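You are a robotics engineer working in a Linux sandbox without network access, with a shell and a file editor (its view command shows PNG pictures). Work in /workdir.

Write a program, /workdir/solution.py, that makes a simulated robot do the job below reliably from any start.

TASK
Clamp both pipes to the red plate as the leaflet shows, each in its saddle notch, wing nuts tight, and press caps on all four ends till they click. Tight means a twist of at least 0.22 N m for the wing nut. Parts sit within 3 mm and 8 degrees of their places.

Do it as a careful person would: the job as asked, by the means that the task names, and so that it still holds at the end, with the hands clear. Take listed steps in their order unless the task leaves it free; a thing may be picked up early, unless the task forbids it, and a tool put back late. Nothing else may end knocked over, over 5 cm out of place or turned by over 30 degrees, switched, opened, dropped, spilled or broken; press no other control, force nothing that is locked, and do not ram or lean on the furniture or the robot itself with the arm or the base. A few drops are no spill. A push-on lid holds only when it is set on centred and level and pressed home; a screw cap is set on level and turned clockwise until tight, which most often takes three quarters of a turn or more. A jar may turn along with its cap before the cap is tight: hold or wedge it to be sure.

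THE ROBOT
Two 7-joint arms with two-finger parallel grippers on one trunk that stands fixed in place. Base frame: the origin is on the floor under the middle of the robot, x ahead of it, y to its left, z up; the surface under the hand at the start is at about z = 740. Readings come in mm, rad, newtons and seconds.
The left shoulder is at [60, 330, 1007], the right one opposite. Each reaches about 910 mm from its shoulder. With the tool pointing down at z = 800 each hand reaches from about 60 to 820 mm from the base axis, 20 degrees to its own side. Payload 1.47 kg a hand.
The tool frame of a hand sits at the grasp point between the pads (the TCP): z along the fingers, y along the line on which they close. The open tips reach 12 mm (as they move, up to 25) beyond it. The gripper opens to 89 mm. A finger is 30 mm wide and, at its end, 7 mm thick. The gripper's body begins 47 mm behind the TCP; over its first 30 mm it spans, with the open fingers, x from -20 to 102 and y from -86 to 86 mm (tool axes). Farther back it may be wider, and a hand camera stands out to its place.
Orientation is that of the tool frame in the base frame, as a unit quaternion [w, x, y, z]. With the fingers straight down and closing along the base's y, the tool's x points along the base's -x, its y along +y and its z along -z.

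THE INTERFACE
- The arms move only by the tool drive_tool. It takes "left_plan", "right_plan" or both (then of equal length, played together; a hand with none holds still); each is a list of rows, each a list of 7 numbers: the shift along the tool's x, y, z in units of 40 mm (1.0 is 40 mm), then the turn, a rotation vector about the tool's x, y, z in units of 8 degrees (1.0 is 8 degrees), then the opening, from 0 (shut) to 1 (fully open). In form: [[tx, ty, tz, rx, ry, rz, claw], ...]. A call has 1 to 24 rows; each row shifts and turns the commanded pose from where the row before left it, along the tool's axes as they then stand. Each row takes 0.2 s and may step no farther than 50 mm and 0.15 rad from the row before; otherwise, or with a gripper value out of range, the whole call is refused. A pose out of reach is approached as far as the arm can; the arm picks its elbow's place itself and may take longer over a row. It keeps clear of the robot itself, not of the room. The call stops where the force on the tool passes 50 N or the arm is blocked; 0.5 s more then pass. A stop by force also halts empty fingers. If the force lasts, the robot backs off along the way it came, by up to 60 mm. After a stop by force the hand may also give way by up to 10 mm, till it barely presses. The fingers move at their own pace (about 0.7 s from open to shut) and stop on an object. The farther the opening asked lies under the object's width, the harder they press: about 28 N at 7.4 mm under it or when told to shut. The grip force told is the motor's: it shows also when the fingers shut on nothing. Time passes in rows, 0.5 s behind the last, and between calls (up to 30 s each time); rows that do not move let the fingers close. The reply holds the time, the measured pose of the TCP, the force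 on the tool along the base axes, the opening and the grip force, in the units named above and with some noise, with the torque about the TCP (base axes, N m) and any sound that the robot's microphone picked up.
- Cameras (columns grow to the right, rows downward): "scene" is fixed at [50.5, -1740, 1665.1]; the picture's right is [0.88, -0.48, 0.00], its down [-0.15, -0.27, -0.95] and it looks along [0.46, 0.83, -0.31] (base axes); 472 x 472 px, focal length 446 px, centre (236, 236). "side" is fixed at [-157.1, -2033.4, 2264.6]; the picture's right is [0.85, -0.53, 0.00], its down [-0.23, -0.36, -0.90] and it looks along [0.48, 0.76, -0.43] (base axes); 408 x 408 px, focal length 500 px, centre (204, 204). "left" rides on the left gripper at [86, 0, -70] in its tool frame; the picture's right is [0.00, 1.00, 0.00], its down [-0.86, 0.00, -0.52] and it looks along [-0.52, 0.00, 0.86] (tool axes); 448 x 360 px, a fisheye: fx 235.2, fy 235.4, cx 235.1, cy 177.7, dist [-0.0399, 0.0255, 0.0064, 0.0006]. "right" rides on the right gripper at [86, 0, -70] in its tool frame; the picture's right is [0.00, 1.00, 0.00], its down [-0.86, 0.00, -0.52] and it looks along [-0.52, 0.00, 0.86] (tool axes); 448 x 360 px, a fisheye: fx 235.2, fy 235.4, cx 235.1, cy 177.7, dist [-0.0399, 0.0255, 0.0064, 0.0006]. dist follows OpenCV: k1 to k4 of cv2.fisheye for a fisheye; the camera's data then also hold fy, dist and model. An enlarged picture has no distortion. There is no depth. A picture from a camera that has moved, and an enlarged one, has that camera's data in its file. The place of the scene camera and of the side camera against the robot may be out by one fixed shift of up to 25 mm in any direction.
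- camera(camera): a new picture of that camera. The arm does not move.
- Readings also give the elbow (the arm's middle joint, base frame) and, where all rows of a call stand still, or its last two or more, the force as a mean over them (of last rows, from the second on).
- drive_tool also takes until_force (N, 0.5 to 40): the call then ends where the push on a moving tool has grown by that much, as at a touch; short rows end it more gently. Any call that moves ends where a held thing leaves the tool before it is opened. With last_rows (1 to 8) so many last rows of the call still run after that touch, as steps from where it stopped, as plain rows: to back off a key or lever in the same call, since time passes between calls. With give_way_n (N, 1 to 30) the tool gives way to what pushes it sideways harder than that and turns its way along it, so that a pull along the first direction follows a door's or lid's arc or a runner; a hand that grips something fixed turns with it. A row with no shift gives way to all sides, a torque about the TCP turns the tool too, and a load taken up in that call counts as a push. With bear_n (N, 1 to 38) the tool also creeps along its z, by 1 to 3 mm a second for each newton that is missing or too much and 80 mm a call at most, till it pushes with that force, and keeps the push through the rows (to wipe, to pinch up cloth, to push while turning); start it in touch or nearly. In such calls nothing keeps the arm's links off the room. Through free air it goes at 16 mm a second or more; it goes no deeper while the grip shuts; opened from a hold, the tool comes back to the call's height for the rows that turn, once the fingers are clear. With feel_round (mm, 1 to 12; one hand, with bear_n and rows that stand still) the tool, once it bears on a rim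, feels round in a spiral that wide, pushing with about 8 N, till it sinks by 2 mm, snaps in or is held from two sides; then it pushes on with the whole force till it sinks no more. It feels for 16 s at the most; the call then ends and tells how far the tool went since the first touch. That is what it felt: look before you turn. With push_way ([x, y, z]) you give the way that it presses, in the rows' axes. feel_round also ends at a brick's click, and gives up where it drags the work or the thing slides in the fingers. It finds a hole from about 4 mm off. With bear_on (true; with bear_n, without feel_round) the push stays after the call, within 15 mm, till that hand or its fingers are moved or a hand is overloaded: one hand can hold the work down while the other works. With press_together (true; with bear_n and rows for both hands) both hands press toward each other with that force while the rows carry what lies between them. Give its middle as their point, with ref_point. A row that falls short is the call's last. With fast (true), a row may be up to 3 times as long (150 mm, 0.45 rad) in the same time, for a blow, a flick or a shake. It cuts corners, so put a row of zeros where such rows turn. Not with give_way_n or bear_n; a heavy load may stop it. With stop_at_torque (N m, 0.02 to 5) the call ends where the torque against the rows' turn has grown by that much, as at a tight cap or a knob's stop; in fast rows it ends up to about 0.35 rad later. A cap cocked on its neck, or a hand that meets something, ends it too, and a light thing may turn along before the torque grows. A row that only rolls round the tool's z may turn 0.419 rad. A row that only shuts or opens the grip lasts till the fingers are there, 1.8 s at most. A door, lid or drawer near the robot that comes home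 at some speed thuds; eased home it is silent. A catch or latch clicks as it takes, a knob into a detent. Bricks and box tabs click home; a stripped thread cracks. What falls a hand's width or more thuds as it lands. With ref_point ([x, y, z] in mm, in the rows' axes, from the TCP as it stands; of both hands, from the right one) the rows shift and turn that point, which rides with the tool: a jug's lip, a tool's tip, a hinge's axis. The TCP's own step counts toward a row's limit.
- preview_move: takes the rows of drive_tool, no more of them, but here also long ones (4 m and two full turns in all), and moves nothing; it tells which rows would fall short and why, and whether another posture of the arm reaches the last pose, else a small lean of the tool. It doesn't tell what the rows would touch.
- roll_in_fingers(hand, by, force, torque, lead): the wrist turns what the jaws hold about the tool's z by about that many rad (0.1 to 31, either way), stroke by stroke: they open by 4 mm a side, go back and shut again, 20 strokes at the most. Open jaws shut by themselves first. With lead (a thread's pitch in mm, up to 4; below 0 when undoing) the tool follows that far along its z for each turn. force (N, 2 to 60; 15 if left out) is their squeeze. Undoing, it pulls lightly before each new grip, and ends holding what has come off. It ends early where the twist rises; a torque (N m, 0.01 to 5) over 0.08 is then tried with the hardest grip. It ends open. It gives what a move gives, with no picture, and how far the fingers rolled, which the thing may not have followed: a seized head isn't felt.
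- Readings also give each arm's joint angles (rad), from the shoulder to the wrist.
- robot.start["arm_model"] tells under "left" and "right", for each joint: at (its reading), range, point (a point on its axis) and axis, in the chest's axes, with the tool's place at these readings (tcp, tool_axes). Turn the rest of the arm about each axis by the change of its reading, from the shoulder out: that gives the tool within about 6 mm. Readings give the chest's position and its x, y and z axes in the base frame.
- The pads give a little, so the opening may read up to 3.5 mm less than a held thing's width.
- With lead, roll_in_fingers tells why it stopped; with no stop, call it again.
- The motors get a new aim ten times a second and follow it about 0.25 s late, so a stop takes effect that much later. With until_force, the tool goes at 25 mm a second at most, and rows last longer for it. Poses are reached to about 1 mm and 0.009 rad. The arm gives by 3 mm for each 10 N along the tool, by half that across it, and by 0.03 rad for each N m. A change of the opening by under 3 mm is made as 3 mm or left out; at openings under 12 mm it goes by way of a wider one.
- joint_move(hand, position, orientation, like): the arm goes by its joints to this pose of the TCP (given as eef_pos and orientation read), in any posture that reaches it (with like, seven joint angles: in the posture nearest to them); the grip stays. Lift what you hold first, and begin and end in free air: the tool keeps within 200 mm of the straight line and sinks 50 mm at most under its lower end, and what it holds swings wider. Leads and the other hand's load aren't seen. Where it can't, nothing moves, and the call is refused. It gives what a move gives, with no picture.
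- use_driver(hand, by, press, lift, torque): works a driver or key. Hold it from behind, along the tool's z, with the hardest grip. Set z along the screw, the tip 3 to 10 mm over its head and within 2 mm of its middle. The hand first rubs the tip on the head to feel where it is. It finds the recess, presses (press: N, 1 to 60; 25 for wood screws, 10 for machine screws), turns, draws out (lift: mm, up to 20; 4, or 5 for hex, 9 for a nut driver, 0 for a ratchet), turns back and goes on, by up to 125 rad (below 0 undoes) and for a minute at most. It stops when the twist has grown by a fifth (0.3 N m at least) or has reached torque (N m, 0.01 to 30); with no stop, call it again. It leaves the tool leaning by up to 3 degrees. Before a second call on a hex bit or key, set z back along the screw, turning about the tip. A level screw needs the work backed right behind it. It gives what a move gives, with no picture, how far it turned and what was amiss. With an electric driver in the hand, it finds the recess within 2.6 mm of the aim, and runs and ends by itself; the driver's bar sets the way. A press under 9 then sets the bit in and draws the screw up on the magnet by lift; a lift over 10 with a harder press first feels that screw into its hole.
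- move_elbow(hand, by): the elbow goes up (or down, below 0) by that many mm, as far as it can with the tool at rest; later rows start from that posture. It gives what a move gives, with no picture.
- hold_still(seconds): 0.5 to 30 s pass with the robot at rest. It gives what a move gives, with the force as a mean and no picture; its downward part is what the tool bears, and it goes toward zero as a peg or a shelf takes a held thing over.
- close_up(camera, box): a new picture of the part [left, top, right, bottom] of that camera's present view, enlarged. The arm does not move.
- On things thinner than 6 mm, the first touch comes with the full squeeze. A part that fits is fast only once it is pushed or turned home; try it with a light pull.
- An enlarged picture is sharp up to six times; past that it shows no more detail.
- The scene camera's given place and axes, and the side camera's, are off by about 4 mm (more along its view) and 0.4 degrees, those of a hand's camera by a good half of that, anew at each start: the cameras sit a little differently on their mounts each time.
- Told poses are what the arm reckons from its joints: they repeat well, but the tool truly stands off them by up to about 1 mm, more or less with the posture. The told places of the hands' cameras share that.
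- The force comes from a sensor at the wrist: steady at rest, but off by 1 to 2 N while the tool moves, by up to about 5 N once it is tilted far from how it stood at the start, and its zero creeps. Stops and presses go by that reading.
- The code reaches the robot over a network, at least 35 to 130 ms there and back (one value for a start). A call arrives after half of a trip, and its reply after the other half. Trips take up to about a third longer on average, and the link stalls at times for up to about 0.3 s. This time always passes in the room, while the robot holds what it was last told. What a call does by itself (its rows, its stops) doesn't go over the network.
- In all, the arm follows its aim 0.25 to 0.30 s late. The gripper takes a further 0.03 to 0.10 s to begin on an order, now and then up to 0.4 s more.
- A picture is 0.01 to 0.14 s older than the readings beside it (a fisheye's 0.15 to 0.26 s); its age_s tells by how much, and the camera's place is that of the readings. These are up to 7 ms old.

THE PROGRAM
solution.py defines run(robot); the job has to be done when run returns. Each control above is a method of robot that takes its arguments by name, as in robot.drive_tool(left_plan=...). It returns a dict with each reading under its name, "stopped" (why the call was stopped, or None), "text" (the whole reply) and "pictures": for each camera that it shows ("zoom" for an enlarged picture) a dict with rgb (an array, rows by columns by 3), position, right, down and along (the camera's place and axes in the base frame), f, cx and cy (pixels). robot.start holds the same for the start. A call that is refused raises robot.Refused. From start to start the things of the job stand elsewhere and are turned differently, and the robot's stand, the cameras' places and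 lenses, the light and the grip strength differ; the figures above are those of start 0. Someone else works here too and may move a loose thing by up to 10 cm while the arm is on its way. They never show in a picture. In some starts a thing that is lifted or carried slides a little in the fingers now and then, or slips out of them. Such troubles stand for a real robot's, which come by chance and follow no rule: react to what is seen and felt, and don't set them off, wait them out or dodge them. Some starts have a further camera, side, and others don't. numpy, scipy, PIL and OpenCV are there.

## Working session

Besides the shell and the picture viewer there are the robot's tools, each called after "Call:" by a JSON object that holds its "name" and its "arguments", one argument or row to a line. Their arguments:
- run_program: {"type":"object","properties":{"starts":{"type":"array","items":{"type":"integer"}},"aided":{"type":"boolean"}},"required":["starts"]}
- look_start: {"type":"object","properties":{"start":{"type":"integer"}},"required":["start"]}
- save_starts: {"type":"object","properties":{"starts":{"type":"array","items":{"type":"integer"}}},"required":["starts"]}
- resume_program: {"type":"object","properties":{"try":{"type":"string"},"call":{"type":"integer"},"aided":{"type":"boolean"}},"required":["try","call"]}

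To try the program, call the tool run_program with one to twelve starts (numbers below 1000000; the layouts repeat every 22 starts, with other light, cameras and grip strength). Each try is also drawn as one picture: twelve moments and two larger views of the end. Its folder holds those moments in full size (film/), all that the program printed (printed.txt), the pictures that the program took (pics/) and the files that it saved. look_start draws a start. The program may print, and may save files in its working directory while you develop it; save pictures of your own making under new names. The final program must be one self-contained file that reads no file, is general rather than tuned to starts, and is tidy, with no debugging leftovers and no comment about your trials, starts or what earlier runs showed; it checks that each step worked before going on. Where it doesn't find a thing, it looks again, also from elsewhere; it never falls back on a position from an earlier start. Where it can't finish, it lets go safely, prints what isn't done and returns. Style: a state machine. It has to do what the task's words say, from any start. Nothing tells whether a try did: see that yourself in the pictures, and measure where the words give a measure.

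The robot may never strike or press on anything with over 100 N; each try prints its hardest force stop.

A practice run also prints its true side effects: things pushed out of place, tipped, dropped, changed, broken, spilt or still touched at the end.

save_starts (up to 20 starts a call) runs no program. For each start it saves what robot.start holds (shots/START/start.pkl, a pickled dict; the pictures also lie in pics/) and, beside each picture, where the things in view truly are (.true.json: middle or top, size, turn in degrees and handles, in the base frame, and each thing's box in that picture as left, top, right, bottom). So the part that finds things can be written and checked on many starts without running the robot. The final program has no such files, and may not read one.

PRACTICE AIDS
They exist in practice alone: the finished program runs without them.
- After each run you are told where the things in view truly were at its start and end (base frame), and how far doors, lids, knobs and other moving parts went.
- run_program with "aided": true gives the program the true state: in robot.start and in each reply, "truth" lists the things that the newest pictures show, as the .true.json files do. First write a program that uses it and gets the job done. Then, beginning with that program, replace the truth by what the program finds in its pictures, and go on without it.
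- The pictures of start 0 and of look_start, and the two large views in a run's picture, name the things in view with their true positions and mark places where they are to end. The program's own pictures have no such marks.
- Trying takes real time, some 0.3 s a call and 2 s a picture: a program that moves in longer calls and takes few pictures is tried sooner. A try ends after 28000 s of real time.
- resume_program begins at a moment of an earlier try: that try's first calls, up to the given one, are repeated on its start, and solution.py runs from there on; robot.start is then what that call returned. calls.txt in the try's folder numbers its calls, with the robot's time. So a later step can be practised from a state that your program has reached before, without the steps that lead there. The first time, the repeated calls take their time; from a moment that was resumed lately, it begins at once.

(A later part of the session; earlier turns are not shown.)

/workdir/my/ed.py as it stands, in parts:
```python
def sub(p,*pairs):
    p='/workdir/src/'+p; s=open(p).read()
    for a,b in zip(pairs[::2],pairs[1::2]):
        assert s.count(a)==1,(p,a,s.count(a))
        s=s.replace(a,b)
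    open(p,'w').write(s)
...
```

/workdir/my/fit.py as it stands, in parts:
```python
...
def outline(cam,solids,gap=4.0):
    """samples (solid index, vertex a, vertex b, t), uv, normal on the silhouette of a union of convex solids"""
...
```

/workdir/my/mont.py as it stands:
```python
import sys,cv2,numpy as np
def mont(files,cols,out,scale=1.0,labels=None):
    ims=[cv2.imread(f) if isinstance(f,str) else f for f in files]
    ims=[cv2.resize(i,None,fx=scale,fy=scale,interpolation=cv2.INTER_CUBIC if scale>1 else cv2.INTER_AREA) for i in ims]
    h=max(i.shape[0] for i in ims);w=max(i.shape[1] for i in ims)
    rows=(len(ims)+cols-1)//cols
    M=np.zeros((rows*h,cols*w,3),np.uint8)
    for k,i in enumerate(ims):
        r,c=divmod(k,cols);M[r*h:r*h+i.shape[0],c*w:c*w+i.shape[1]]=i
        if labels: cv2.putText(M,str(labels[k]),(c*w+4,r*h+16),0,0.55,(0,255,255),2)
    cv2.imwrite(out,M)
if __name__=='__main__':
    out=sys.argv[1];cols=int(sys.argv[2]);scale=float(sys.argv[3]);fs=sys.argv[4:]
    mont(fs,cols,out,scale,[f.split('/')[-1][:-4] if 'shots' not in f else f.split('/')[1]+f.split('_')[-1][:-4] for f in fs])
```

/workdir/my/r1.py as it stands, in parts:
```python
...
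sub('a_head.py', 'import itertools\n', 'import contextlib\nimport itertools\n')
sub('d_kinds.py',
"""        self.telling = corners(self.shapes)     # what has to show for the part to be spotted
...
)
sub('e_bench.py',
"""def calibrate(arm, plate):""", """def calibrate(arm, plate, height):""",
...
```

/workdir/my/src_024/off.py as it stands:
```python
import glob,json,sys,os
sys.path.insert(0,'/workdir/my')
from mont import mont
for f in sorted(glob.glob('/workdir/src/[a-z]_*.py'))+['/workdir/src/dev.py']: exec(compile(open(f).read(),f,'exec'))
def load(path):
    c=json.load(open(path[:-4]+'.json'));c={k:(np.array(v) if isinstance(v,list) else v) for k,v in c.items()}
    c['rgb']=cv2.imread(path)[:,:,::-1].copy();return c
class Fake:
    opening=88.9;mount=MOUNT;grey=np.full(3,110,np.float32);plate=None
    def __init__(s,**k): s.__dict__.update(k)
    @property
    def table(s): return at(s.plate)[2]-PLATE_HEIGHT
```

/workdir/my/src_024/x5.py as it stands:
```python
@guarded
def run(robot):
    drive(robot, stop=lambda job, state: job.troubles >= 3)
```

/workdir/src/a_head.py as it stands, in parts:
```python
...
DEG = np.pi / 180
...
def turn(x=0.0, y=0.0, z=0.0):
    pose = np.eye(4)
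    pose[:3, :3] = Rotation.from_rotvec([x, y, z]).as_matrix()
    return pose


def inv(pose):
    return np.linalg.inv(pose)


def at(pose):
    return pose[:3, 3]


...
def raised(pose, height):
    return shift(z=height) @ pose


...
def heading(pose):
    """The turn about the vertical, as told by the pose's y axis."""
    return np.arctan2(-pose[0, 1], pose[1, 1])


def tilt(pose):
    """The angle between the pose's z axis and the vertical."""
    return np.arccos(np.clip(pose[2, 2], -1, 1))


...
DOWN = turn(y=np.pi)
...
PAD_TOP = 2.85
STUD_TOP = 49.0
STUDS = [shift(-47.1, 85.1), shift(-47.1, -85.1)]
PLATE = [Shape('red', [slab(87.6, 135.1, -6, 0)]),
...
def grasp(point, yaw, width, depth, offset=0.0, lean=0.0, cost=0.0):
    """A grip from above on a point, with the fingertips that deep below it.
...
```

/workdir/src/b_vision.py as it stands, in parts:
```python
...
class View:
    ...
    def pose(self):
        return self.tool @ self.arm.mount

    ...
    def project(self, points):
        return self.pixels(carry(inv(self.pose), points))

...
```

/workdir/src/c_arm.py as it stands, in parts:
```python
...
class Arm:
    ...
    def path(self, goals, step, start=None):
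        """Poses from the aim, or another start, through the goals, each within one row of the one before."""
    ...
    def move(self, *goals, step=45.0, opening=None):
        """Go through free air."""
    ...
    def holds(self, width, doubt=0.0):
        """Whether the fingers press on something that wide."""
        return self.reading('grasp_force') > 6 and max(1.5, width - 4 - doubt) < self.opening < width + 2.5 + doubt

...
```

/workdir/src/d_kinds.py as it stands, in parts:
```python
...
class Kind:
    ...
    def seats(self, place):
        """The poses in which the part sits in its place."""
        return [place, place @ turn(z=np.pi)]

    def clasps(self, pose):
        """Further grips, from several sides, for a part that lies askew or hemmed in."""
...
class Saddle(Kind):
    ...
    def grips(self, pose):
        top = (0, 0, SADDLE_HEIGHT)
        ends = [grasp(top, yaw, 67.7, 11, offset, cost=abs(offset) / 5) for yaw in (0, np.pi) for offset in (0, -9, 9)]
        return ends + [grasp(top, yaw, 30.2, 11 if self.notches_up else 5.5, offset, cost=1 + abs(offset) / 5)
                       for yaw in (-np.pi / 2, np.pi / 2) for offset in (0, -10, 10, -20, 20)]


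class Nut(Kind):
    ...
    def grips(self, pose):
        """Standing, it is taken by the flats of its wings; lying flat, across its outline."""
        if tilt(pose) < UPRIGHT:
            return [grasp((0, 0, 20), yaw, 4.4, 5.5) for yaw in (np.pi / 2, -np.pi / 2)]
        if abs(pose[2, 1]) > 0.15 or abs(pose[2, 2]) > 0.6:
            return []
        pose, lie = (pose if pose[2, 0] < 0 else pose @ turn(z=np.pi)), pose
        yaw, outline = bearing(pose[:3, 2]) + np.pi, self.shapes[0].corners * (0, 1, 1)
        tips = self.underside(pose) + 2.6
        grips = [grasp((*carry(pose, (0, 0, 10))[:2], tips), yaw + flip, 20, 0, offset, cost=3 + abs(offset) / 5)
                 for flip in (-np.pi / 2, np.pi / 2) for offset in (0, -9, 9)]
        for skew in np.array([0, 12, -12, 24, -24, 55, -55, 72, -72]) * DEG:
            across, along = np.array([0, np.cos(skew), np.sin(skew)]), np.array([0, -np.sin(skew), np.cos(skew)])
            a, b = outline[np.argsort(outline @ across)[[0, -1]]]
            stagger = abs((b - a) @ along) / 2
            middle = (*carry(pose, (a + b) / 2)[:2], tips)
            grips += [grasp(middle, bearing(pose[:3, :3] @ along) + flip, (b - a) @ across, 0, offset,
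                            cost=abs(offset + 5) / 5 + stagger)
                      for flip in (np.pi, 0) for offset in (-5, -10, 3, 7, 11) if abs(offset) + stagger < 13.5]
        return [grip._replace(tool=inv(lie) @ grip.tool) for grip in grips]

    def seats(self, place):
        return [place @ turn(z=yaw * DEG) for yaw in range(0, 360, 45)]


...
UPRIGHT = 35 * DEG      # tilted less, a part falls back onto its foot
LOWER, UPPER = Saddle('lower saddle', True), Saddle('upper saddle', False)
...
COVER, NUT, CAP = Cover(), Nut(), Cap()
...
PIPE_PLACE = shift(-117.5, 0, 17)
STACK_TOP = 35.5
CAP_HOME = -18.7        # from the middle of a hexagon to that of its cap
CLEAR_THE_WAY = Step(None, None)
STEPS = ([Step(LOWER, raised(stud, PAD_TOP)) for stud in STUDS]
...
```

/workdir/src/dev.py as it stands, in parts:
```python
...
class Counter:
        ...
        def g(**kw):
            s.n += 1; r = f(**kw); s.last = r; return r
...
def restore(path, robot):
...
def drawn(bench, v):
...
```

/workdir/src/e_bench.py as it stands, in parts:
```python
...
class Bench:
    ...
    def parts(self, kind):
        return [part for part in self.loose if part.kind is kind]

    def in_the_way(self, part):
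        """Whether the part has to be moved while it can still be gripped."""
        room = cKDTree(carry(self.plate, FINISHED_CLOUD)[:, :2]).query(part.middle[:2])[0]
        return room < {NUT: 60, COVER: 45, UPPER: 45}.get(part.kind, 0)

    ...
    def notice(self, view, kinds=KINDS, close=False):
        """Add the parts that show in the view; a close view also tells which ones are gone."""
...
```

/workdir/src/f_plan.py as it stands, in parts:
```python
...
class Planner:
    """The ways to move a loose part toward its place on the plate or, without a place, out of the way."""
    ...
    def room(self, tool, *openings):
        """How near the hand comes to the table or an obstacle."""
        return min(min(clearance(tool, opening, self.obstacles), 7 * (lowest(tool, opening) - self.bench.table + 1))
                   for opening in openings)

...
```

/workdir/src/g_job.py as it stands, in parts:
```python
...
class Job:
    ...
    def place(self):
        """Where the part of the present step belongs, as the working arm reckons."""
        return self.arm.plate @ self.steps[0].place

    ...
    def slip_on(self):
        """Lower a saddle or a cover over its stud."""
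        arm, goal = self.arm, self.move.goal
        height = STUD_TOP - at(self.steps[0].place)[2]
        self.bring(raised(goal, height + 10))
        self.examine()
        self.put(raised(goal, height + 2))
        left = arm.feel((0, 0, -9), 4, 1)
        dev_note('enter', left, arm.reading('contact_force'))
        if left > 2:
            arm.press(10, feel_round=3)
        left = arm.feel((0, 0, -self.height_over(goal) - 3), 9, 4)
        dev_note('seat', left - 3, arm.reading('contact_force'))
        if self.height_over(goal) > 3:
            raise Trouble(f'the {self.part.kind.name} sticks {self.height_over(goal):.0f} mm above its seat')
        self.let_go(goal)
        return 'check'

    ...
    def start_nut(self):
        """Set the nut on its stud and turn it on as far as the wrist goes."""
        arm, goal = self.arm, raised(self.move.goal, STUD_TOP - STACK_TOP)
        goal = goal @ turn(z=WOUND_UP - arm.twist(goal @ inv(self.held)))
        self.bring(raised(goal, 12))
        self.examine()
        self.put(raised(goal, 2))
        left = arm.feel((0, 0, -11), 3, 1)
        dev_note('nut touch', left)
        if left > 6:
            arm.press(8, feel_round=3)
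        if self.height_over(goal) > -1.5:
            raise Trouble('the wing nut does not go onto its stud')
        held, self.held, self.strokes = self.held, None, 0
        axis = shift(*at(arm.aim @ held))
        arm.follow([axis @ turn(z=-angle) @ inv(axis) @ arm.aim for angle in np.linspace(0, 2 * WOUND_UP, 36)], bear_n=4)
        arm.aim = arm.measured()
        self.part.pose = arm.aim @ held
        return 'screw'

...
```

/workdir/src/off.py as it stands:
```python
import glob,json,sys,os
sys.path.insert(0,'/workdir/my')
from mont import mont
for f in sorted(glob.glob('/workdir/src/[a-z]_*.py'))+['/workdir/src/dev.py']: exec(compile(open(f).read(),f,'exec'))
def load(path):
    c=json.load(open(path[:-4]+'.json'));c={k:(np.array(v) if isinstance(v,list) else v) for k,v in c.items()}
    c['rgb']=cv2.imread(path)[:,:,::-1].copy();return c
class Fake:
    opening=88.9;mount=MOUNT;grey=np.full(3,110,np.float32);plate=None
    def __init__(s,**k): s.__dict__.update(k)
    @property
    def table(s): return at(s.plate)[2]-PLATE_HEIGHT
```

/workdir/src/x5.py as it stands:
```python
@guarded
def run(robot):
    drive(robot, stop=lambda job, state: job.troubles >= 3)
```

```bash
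        in_place = kind is self.steps[0].kind and norm((kind.middle(self.place) - near)[:2]) < 50
        if self.troubles % 2 and not in_place:
            bench.overlook(self.arm, near + (90, 0, 0), 335)
            bench.notice(self.arm.look(), [kind])
            if not self.missing(kind):
                return 'choose'
        self.part = bench.find(kind, near, [self.place] * in_place)
        if self.part is None:
            return 'survey'
        dev_note('found', kind.name, self.part.pose)
        if in_place and self.sits(self.part.pose, {NUT: (4, 4, 17), CAP: (16, 4, 4)}.get(kind, (3, 3, 4))):
            return {NUT: 'reach_nut', CAP: 'press_cap'}.get(kind, 'next_step')
        bench.loose.append(self.part)
        return 'choose'

    def give_up(self):
        """The job goes on without a cap, but not without any other part."""
        self.skipped.append(self.steps.pop(0))
        self.clicked, self.effort = False, 0
        return 'choose' if self.skipped[-1].kind in (None, CAP) else 'finish'

    def finish(self):
        for arm in self.bench.arms:
            self.bench.retire(arm)
        return 'end'


def run(robot):
    Job(robot).run()
EOF
cat > my/r3.py <<'EOF'
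import sys
sys.path.insert(0,'/workdir/my')
from ed import *
sub('a_head.py',
"""def pipe_shapes(half_span, depth, bend):
    hexagon = carry(ALONG_X, rod(12.7, -7.5, 7.5, 6))
    rings""", """HEXAGON = Shape('yellow', [carry(ALONG_X, rod(12.7, -7.5, 7.5, 6))], [carry(ALONG_X, rod(8, 7.5, 60))])


def pipe_shapes(half_span, depth, bend):
    rings""",
"""    leg, aside = carry(ALONG_X, rod(8, 7.5, 60)), np.array([0, half_span, 0])
    return [Shape('yellow', [hexagon + aside, hexagon - aside], [leg + aside, leg - aside]),
""", """    left, right = (HEXAGON.moved(shift(y=y)) for y in (half_span, -half_span))
    return [Shape('yellow', left.solids + right.solids, left.hiders + right.hiders),
""")
sub('c_arm.py',
'''        """Push along way, yielding to the sides, until a snap is heard or the force or reach is used up; then ease off."""''',
'''        """Push along way, yielding to the sides, until the force or reach is used up. Returns whether it ended in a snap."""''',
"""at(self.aim))) @ self.aim], 8))
""", """at(self.aim))) @ self.aim], 8))
        return self.snapped
""")
between('dev.py', "def drive(robot, job=None", "BASE = [0]", '''def dev_trace(e):
    if not isinstance(e, Trouble):
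        print('EXC', type(e).__name__, [f'{f.name}:{f.lineno}' for f in traceback.extract_tb(e.__traceback__)[-5:]])
def drive(robot, job=None, state='set_up', stop=lambda job, state: False):
    job = job or Job(robot); k = 0
    while state != 'end' and not stop(job, state):
        if state in ('choose', 'search', 'recover'):
            dump((job, state), f'job{robot.n + BASE[0]:04d}.pkl', robot)
        if state not in ('choose', 'inspect', 'check', 'screw', 'next_step'):
            extra = ''
            if state == 'take': extra = f"{job.part.kind.name} {at(job.part.pose).round()} tilt {tilt(job.part.pose) / DEG:.0f} {[(h.arm.name[0], int(h.grip.width), h.slack, round(float(h.cost), 1)) for h in job.move.holds]} > {job.move.state} {at(job.move.goal).round()} tilt {tilt(job.move.goal) / DEG:.0f}"
            print(f'[{robot.n + BASE[0]} t{len(TILES)}] {state} {extra}')
        t0 = time.process_time(); was = state
        state = job.advance(state)
        if time.process_time() - t0 > 25: print('    cpu', was, round(time.process_time() - t0))
        if was == 'survey': print('    counts', [len(job.bench.parts(k)) for k in KINDS])
    dump((job, state), f'job{robot.n + BASE[0]:04d}.pkl', robot)
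    print('STOP', robot.n + BASE[0], state, 'steps left', len(job.steps), 'skipped', len(job.skipped))
    return job
''')
EOF
python3 my/r3.py
cat > src/t.py <<'EOF'
exec(open('off.py').read())
for s in [int(a) for a in sys.argv[1:]]:
    b,views=restore(f'/workdir/runs/014_start{s}/bench.pkl',None)
    b.loose=[];b.failed_grips=[];t=time.time()
    for v in views[1:]: b.notice(v)
    out=[f'{s} {[len(b.parts(k)) for k in KINDS]} {time.time()-t:.0f}s']
    for step in [CLEAR_THE_WAY]*4+STEPS:
        for it in range(4):
            t=time.time()
            cands=b.parts(step.kind) if step.kind else list(filter(b.in_the_way,b.loose))
            if not cands: break
            part=min(cands,key=lambda p:norm(p.middle-(at(b.plate@step.place) if step.place is not None else at(b.plate))))
            m=next(Planner(b,part,step.place).moves(),None); name=part.kind.name[:3]
            if m is None: out.append(f'{name}:NONE');b.loose.remove(part);break
            out.append(f"{name}:{''.join(h.arm.name[0].upper()+str(int(h.grip.width))+'c%.0f'%h.cost for h in m.holds)}"+('' if m.state not in('set_down','slide') else f'>{m.state[:2]}{at(m.goal)[:2].round().astype(int).tolist()}t{tilt(m.goal)/DEG:.0f}')+(f'({time.time()-t:.0f}s)' if time.time()-t>3 else ''))
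            if m.state in('set_down','slide'):
                part.pose=part.kind.settled(m.goal) if m.state=='set_down' else m.goal
                if step.place is None: break
            else:
                b.loose.remove(part);b.mounted.append(Part(step.kind,m.goal));break
    print(' '.join(out))
EOF
cd src; nproc; for s in 0 2 3 4 6 7 8 10 17 19; do python3 t.py $s > /tmp/t$s.txt 2>&1 & done; wait; cat /tmp/t{0,2,3,4,6,7,8,10,17,19}.txt
```

```text
2
0 [1, 1, 2, 2, 2, 4, 2] 50s win:R20c10>se[475, 179]t92(4s) win:L38c3>se[433, -9]t27 win:L4c3>se[417, -9]t0 upp:L67c3>se[417, 148]t0 low:L67c3 low:L67c3 inn:R16c4 out:L16c4R16c14 upp:L67c3(6s) upp:L67c3 cov:L68c4(3s) cov:L68c5 win:L38c4>se[413, 127]t27 win:L4c3 win:R4c3 cap:R21c7 cap:R21c5 cap:R21c6 cap:R21c4
2 [1, 1, 2, 2, 2, 4, 2] 51s win:L38c3>se[402, -90]t27 win:L4c3>se[368, -71]t0 win:L20c6>se[368, -121]t92(5s) cov:R30c9>se[444, 243]t0(5s) low:L67c3(3s) low:L67c3 inn:R16c4 out:L16c3R16c5 upp:L67c3(6s) upp:R67c3(5s) cov:L68c8 cov:R68c3 win:L4c3 win:L38c6>se[425, 70]t27 win:L4c3 cap:R21c8 cap:R21c7 cap:R21c6 cap:R21c6
3 [1, 1, 2, 2, 2, 4, 2] 48s win:L38c3>se[401, -9]t27 win:L4c3>se[385, -9]t0 win:L4c3>se[385, -9]t0 win:L4c3>se[385, -9]t0 low:L67c3(3s) low:L67c3 inn:R16c4 out:L16c3R16c8 upp:L67c3(6s) upp:L67c3(5s) cov:L68c5 cov:L68c6 win:L4c3 win:L38c4>se[401, -9]t27 win:L4c3 cap:R21c6 cap:R21c6 cap:R21c6 cap:R21c6
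4 [1, 1, 2, 2, 2, 4, 2] 50s win:R20c6>se[467, -12]t92 win:L38c3>se[463, -21]t27 win:L4c3>se[467, -21]t0 win:L4c3>se[467, -21]t0 low:L67c3 low:L67c3>se[467, -80]t0 low:R30c4 inn:R16c3 out:L16c4R16c8 upp:L67c3(6s) upp:R67c5(3s) cov:R68c3 cov:R68c3 win:L20c6>se[467, -88]t92(4s) win:L4c3 win:R38c3>se[463, -20]t27 win:NONE cap:R21c6 cap:R21c5 cap:R21c7 cap:R21c5
6 [1, 1, 2, 2, 2, 4, 2] 53s win:L20c6>se[436, 68]t92(4s) low:L67c3(3s) low:L67c3>se[417, -119]t0 low:R30c4 inn:R16c3 out:L16c4R16c5 upp:R67c3(6s) upp:R67c4(3s) cov:R68c3 cov:R68c3 win:L38c3>se[413, -2]t27 win:L4c3 win:R38c3>se[413, -1]t27 win:NONE cap:R21c7 cap:R21c5 cap:R21c6 cap:R21c5
7 [1, 1, 2, 2, 2, 4, 2] 49s win:L38c3>se[414, -21]t27 cov:R30c10>se[552, -432]t0(5s) win:L4c3>se[417, -21]t0 win:L4c3>se[417, -21]t0 low:L67c3 low:L67c3 inn:R16c3 out:L16c3R16c7 upp:L67c3(6s) upp:R67c5(5s) cov:R68c10>se[417, -80]t0(7s) cov:L30c9 cov:R68c8 win:L4c3 win:R38c4>se[414, -21]t27 win:R4c3 cap:R21c5 cap:R21c8 cap:R21c6 cap:R21c5
8 [1, 1, 2, 2, 2, 4, 2] 45s win:L20c10>se[369, -13]t92(5s) win:R38c11>se[365, -79]t27(4s) win:L38c3>se[442, 154]t27 win:L4c3>se[369, -21]t0 low:L30c4 low:L67c4 inn:R16c3 out:L16c3R16c7 upp:L30c4(6s) upp:L67c3(5s) cov:R68c3(4s) cov:R68c3 win:L4c3 win:L4c3 cap:R21c5 cap:R21c5 cap:R21c7 cap:R21c5
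10 [1, 1, 2, 2, 2, 4, 2] 49s win:R38c4>se[417, -23]t27 win:L4c3>se[418, -39]t0 upp:L67c3>se[418, 98]t0 low:L67c3 low:L67c3 inn:R16c4 out:L16c3>sl[531, 241]t1(6s) out:L16c3R16c7 upp:L67c3(7s) upp:R67c5(6s) cov:L68c6(3s) cov:R68c3 win:L4c3 win:L38c3>se[414, -20]t27 win:L4c3 cap:R21c6 cap:R21c6 cap:R21c6 cap:R21c6
17 [1, 1, 2, 2, 2, 4, 2] 49s win:R36c12>se[425, 44]t92 win:R31c14>se[423, -83]t92 upp:L30c5>se[475, 87]t0 win:R38c4>se[414, 28]t27 low:L67c3 low:L67c3>se[417, 263]t0 low:R30c7 inn:R16c5 out:L16c4R16c6 upp:R67c3(8s) upp:R67c5(3s) cov:R68c3 cov:R68c3 win:L4c3 win:L38c3>se[414, 28]t27 win:NONE cap:R21c7 cap:R21c5 cap:R21c7 cap:R21c5
19 [1, 1, 2, 2, 2, 4, 2] 54s win:NONE win:L38c5>se[401, -9]t27 win:L4c3>se[386, -9]t0 win:L4c3>se[386, -9]t0 low:L30c4 low:L67c3 inn:R16c3 out:L16c3R16c8 upp:L67c3(6s) upp:L67c3(5s) cov:L68c3 cov:L68c4 win:L4c3 cap:R21c8 cap:R21c6 cap:R21c6 cap:R21c5
```

```bash
cd /workdir; cat > my/r4.py <<'EOF'
import sys
sys.path.insert(0,'/workdir/my')
from ed import *
sub('e_bench.py', "        return room < {NUT: 60, COVER: 45, UPPER: 45}.get(part.kind, 0)",
"        return room < {NUT: 60 if tilt(part.pose) > UPRIGHT else 38, COVER: 42, UPPER: 42}.get(part.kind, 0)")
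sub('d_kinds.py', "        return [place @ turn(z=yaw * DEG) for yaw in range(0, 360, 45)]",
"        return [raised(place, STUD_TOP - STACK_TOP) @ turn(z=yaw * DEG) for yaw in range(0, 360, 45)]",
'''        """The poses in which the part sits in its place."""''', '''        """The poses in which the part can be set on its place."""''',
"STACK_TOP = 35.5\n", "")
sub('a_head.py', "STUD_TOP = 49.0\n", "STACK_TOP = 35.5\nSTUD_TOP = 49.0\n")
sub('g_job.py', "        arm, goal = self.arm, raised(self.move.goal, STUD_TOP - STACK_TOP)\n", "        arm, goal = self.arm, self.move.goal\n")
EOF
python3 my/r4.py; cd src; cat > t6.py <<'EOF'
exec(open('off.py').read())
b,views=restore(f'/workdir/runs/014_start19/bench.pkl',None)
b.loose=[];b.failed_grips=[]
for v in views[1:]: b.notice(v)
for p in b.parts(NUT):
    print(at(inv(b.plate)@p.pose), p.pose[:3,2], b.in_the_way(p), at(b.plate))
    pl=Planner(b,p,None)
    for gs in (NUT.grips(p.pose),NUT.clasps(p.pose)):
        r=sorted([(round(pl.room(p.pose@g.tool,g.width,g.width+7),1),round(g.cost,1),g.width,round(tilt(p.pose@g.tool@DOWN)/DEG)) for g in gs],reverse=True)
        print(len(gs),r[:8]); print(len(pl.holds(p.pose,gs)))
for p in b.loose: print(p.kind.name, (inv(b.plate)@np.r_[p.middle,1])[:3])
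EOF
python3 t6.py
```

```text
[-194.57  -65.4   -18.35] [-1.    0.   -0.03] True [556.62   1.07 767.63]
60 [(20.0, np.float64(11.1), np.float64(26.67274901981661), 0), (20.0, np.float64(11.1), np.float64(26.67274901981661), 0), (20.0, np.float64(11.1), np.float64(26.67274901981661), 0), (20.0, np.float64(11.1), np.float64(26.67274901981661), 0), (20.0, np.float64(7.6), np.float64(31.058525139667854), 0), (20.0, np.float64(7.6), np.float64(31.058525139667854), 0), (20.0, np.float64(7.6), np.float64(31.058525139667854), 0), (20.0, np.float64(7.6), np.float64(31.058525139667854), 0)]
80
84 [(20.0, np.float64(9.7), 15.6, 45), (20.0, np.float64(9.7), 15.6, 45), (20.0, np.float64(9.5), 38.6, 45), (20.0, np.float64(9.5), 38.6, 45), (20.0, np.float64(8.3), 15.6, 25), (20.0, np.float64(8.3), 15.6, 25), (20.0, np.float64(8.2), 38.6, 25), (20.0, np.float64(8.2), 38.6, 25)]
80
[-106.73  -61.42  -18.35] [ 0.98 -0.17 -0.03] True [556.62   1.07 767.63]
60 [(np.float64(-2.1), np.float64(3.9), np.float64(36.49790777921475), 0), (np.float64(-2.9), np.float64(6.4), np.float64(37.7564973883249), 0), (np.float64(-2.9), np.float64(5.6), np.float64(37.7564973883249), 0), (np.float64(-2.9), np.float64(4.0), np.float64(37.7564973883249), 0), (np.float64(-3.0), np.float64(3.2), np.float64(38.6), 0), (np.float64(-3.0), np.float64(2.4), np.float64(38.6), 0), (np.float64(-3.0), np.float64(1.0), np.float64(38.6), 0), (np.float64(-4.2), np.float64(5.3), np.float64(36.49790777921475), 0)]
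0
84 [(np.float64(-3.0), np.float64(9.7), 38.6, 45), (np.float64(-3.0), np.float64(6.5), 38.6, 0), (np.float64(-3.0), np.float64(6.5), 38.6, 0), (np.float64(-3.0), np.float64(5.5), 38.6, 0), (np.float64(-3.0), np.float64(5.5), 38.6, 0), (np.float64(-3.0), np.float64(4.9), 38.6, 0), (np.float64(-3.0), np.float64(4.9), 38.6, 0), (np.float64(-3.0), np.float64(3.9), 38.6, 0)]
0
cover plate [-196.97 -186.17   -6.19]
cover plate [-196.92 -232.71   -6.19]
wing nut [-202.88  -65.41  -18.64]
wing nut [-98.54 -62.86 -18.64]
inner pipe [ -65.83 -277.42  -15.19]
cap [-193.4  -372.99   -9.19]
cap [-194.75 -328.75   -9.19]
cap [-191.9  -417.21   -9.19]
cap [-196.47 -284.65   -9.19]
lower saddle [-142.7   116.71  -21.16]
upper saddle [-175.72  203.55  -17.24]
outer pipe [-46.09 282.5  -15.  ]
lower saddle [-159.25  400.47  -21.16]
upper saddle [-170.9   273.21  -17.24]
```

```bash
cd /workdir; cat > my/r5.py <<'EOF'
import sys
sys.path.insert(0,'/workdir/my')
from ed import *
sub('d_kinds.py', """                            cost=abs(offset + 5) / 5 + stagger)
                      for flip in (np.pi, 0) for offset in (-5, -10, 3, 7, 11) if abs(offset) + stagger < 13.5]""",
"""                            cost=abs(offset + 5) / 5 + stagger + 5 * (abs(offset) + stagger > 13))
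                      for flip in (np.pi, 0) for offset in (-5, -10, -15, 3, 7, 11, 15) if abs(offset) + stagger < 15.5]""")
EOF
python3 my/r5.py; cd src; for s in 4 19 6 17; do python3 t.py $s > /tmp/t$s.txt 2>&1 & done; wait; cat /tmp/t{4,19,6,17}.txt; cd ..; bash my/mk.sh x5.py
```

```text
4 [1, 1, 2, 2, 2, 4, 2] 19s win:R20c6>se[467, -12]t92 win:L38c3>se[463, -21]t27 win:L38c3>se[463, 76]t27 low:L67c3 low:L30c4>se[612, -50]t0(7s) low:R30c8 inn:R16c3 out:L16c4R16c8 upp:L67c3 upp:R67c5 cov:R68c3 cov:R68c3 win:L4c3 win:R4c3 cap:R21c6 cap:R21c5 cap:R21c7 cap:R21c5
19 [1, 1, 2, 2, 2, 4, 2] 21s win:NONE win:L38c5>se[401, -9]t27 low:L30c4 low:L67c3 inn:R16c3 out:L16c3R16c8 upp:L67c3 upp:L67c3 cov:L68c3 cov:L68c4 win:L4c3 cap:R21c8 cap:R21c6 cap:R21c6 cap:R21c5
6 [1, 1, 2, 2, 2, 4, 2] 17s win:L20c6>se[436, 68]t92 low:L67c3 low:L67c3>se[417, -119]t0 low:R30c4 inn:R16c3 out:L16c4R16c5 upp:R67c3 upp:R67c4 cov:R68c3 cov:R68c3 win:L38c3>se[413, -2]t27 win:R4c3 win:R38c3>se[413, -1]t27 win:R4c3 cap:R21c7 cap:R21c5 cap:R21c6 cap:R21c5
17 [1, 1, 2, 2, 2, 4, 2] 17s win:R36c12>se[425, 44]t92 win:R38c17>se[472, 67]t27 upp:L30c5>se[418, -70]t0 win:R38c4>se[414, 28]t27 low:L67c3 low:L67c3>se[418, 106]t0 low:R30c4 inn:R16c5 out:L16c4R16c6 upp:R67c3 upp:R67c5 cov:R68c3 cov:R68c3 win:R4c3 win:R4c3 cap:R21c7 cap:R21c5 cap:R21c7 cap:R21c5
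```

```bash
cd /workdir/src; cat > t6.py <<'EOF'
exec(open('off.py').read())
b,views=restore(f'/workdir/runs/014_start19/bench.pkl',None)
b.loose=[];b.failed_grips=[]
for v in views[1:]: b.notice(v)
p=b.parts(NUT)[1]
pl=Planner(b,p,None)
gs=NUT.grips(p.pose)
r=sorted([(round(float(pl.room(p.pose@g.tool,g.width,g.width+7)),1),round(float(g.cost),1),round(float(g.width),1),at(inv(b.plate)@p.pose@g.tool).round(1).tolist(),round(heading(p.pose@g.tool)/DEG)) for g in gs],reverse=True)
for x in r[:8]: print(x)
print(b.plate, at(inv(b.plate)@p.pose))
v=views[1:]
ims=[]
for w in v:
    uv=w.project([p.middle])[0]
    if 40<uv[0]<400 and 40<uv[1]<320:
        im=drawn(b,w);u,vv=uv.astype(int)
        ims.append(cv2.resize(np.ascontiguousarray(w.rgb[vv-40:vv+40,u-40:u+40,::-1]),None,fx=4,fy=4,interpolation=cv2.INTER_CUBIC))
cv2.imwrite('/workdir/my/a.png',np.hstack(ims))
EOF
python3 t6.py; cat /workdir/shots/19/pics/*scene*.true.json 2>/dev/null | python3 -c "
import json,sys
d=json.load(sys.stdin)
for t in (d if isinstance(d,list) else d.get('things',d)):
    if 'nut' in str(t) or 'plate' in str(t): print(str(t)[:250])"
```

```text
(-1.4, 7.0, 38.6, [-106.6, -61.4, -0.1], -10)
(-1.8, 11.1, 36.5, [-102.9, -66.7, 0.1], -166)
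(-2.0, 12.2, 37.8, [-102.9, -64.4, -0.0], -178)
(-2.1, 9.0, 38.6, [-106.6, -61.4, -0.1], 170)
(-2.1, 3.9, 36.5, [-101.9, -66.4, 0.1], 14)
(-2.3, 10.0, 37.8, [-101.9, -64.4, -0.0], 2)
(-2.9, 6.4, 37.8, [-98.9, -64.3, -0.0], -178)
(-2.9, 5.6, 37.8, [-94.9, -64.1, -0.0], -178)
[[  1.     0.    -0.   556.62]
 [ -0.     1.    -0.     1.07]
 [  0.     0.     1.   767.63]
 [  0.     0.     0.     1.  ]] [-106.73  -61.42  -18.35]Traceback (most recent call last):
  File "<string>", line 3, in <module>
    d=json.load(sys.stdin)
    return loads(fp.read(),
        cls=cls, object_hook=object_hook,
        parse_float=parse_float, parse_int=parse_int,
        parse_constant=parse_constant, object_pairs_hook=object_pairs_hook, **kw)
    return _default_decoder.decode(s)
           ~~~~~~~~~~~~~~~~~~~~~~~^^^
    obj, end = self.raw_decode(s, idx=_w(s, 0).end())
               ~~~~~~~~~~~~~~~^^^^^^^^^^^^^^^^^^^^^^^
    raise JSONDecodeError("Expecting value", s, err.value) from None
json.decoder.JSONDecodeError: Expecting value: line 1 column 1 (char 0)
```

View /workdir/my/a.png

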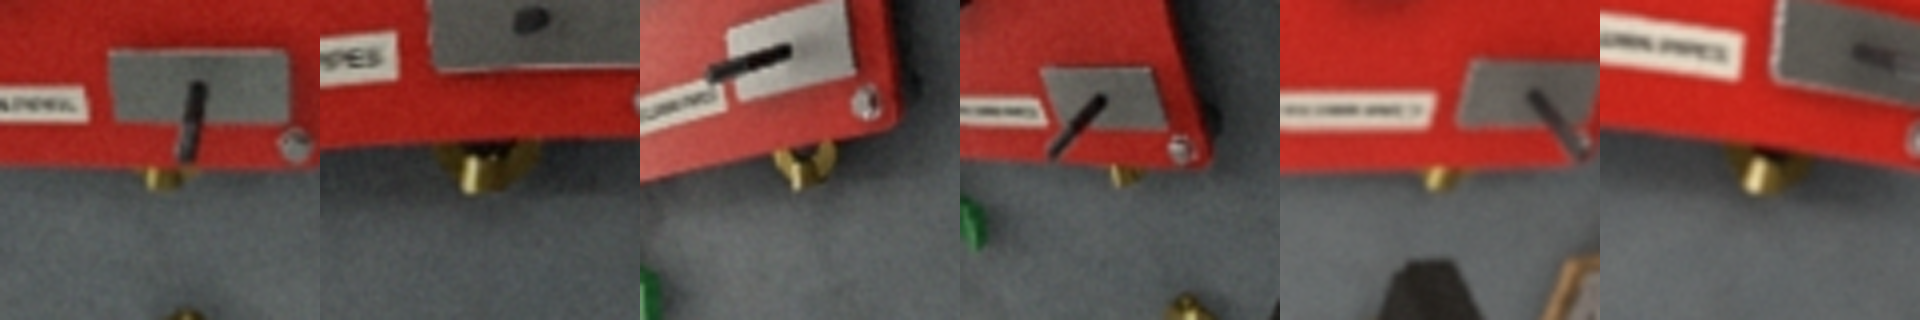

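```bash
cd /workdir; cat > my/r6.py <<'EOF'
import sys
sys.path.insert(0,'/workdir/my')
from ed import *
sub('d_kinds.py', """                            cost=abs(offset + 5) / 5 + stagger + 5 * (abs(offset) + stagger > 13))
                      for flip in (np.pi, 0) for offset in (-5, -10, -15, 3, 7, 11, 15) if abs(offset) + stagger < 15.5]""",
"""                            cost=abs(offset + 5) / 5 + stagger)
                      for flip in (np.pi, 0) for offset in (-5, -10, 3, 7, 11) if abs(offset) + stagger < 13.5]""",
"""        for skew in np.array([0, 12,""", """        grips += [grasp((*at(pose)[:2], tips), yaw + flip, 16.8, 0, offset, cost=16) for flip, offset in ((0, 10.5), (np.pi, -10.5))]
        for skew in np.array([0, 12,""",
'''"""Standing, it is taken by the flats of its wings; lying flat, across its outline."""''',
'''"""Standing, it is taken by the flats of its wings; lying flat, across its outline or by the foot of its hub."""''')
EOF
python3 my/r6.py; cd src; python3 t6.py | head -4; python3 t.py 19; cd ..; bash my/mk.sh x5.py
```

```text
(10.1, 16.0, 16.8, [-117.1, -59.6, 0.9], -10)
(-1.1, 16.0, 16.8, [-117.1, -59.6, 0.9], 170)
(-2.1, 3.9, 36.5, [-101.9, -66.4, 0.1], 14)
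(-2.9, 6.4, 37.8, [-98.9, -64.3, -0.0], -178)
19 [1, 1, 2, 2, 2, 4, 2] 9s win:R16c21>se[394, -9]t92 win:L38c5>se[401, -9]t27 win:L38c5>se[461, 230]t27 low:L30c4 low:L67c3 inn:R16c3 out:L16c3R16c8 upp:L67c3 upp:L67c3 cov:L68c3 cov:L68c4 win:L4c3 win:L4c3 cap:R21c8 cap:R21c6 cap:R21c6 cap:R21c5
```

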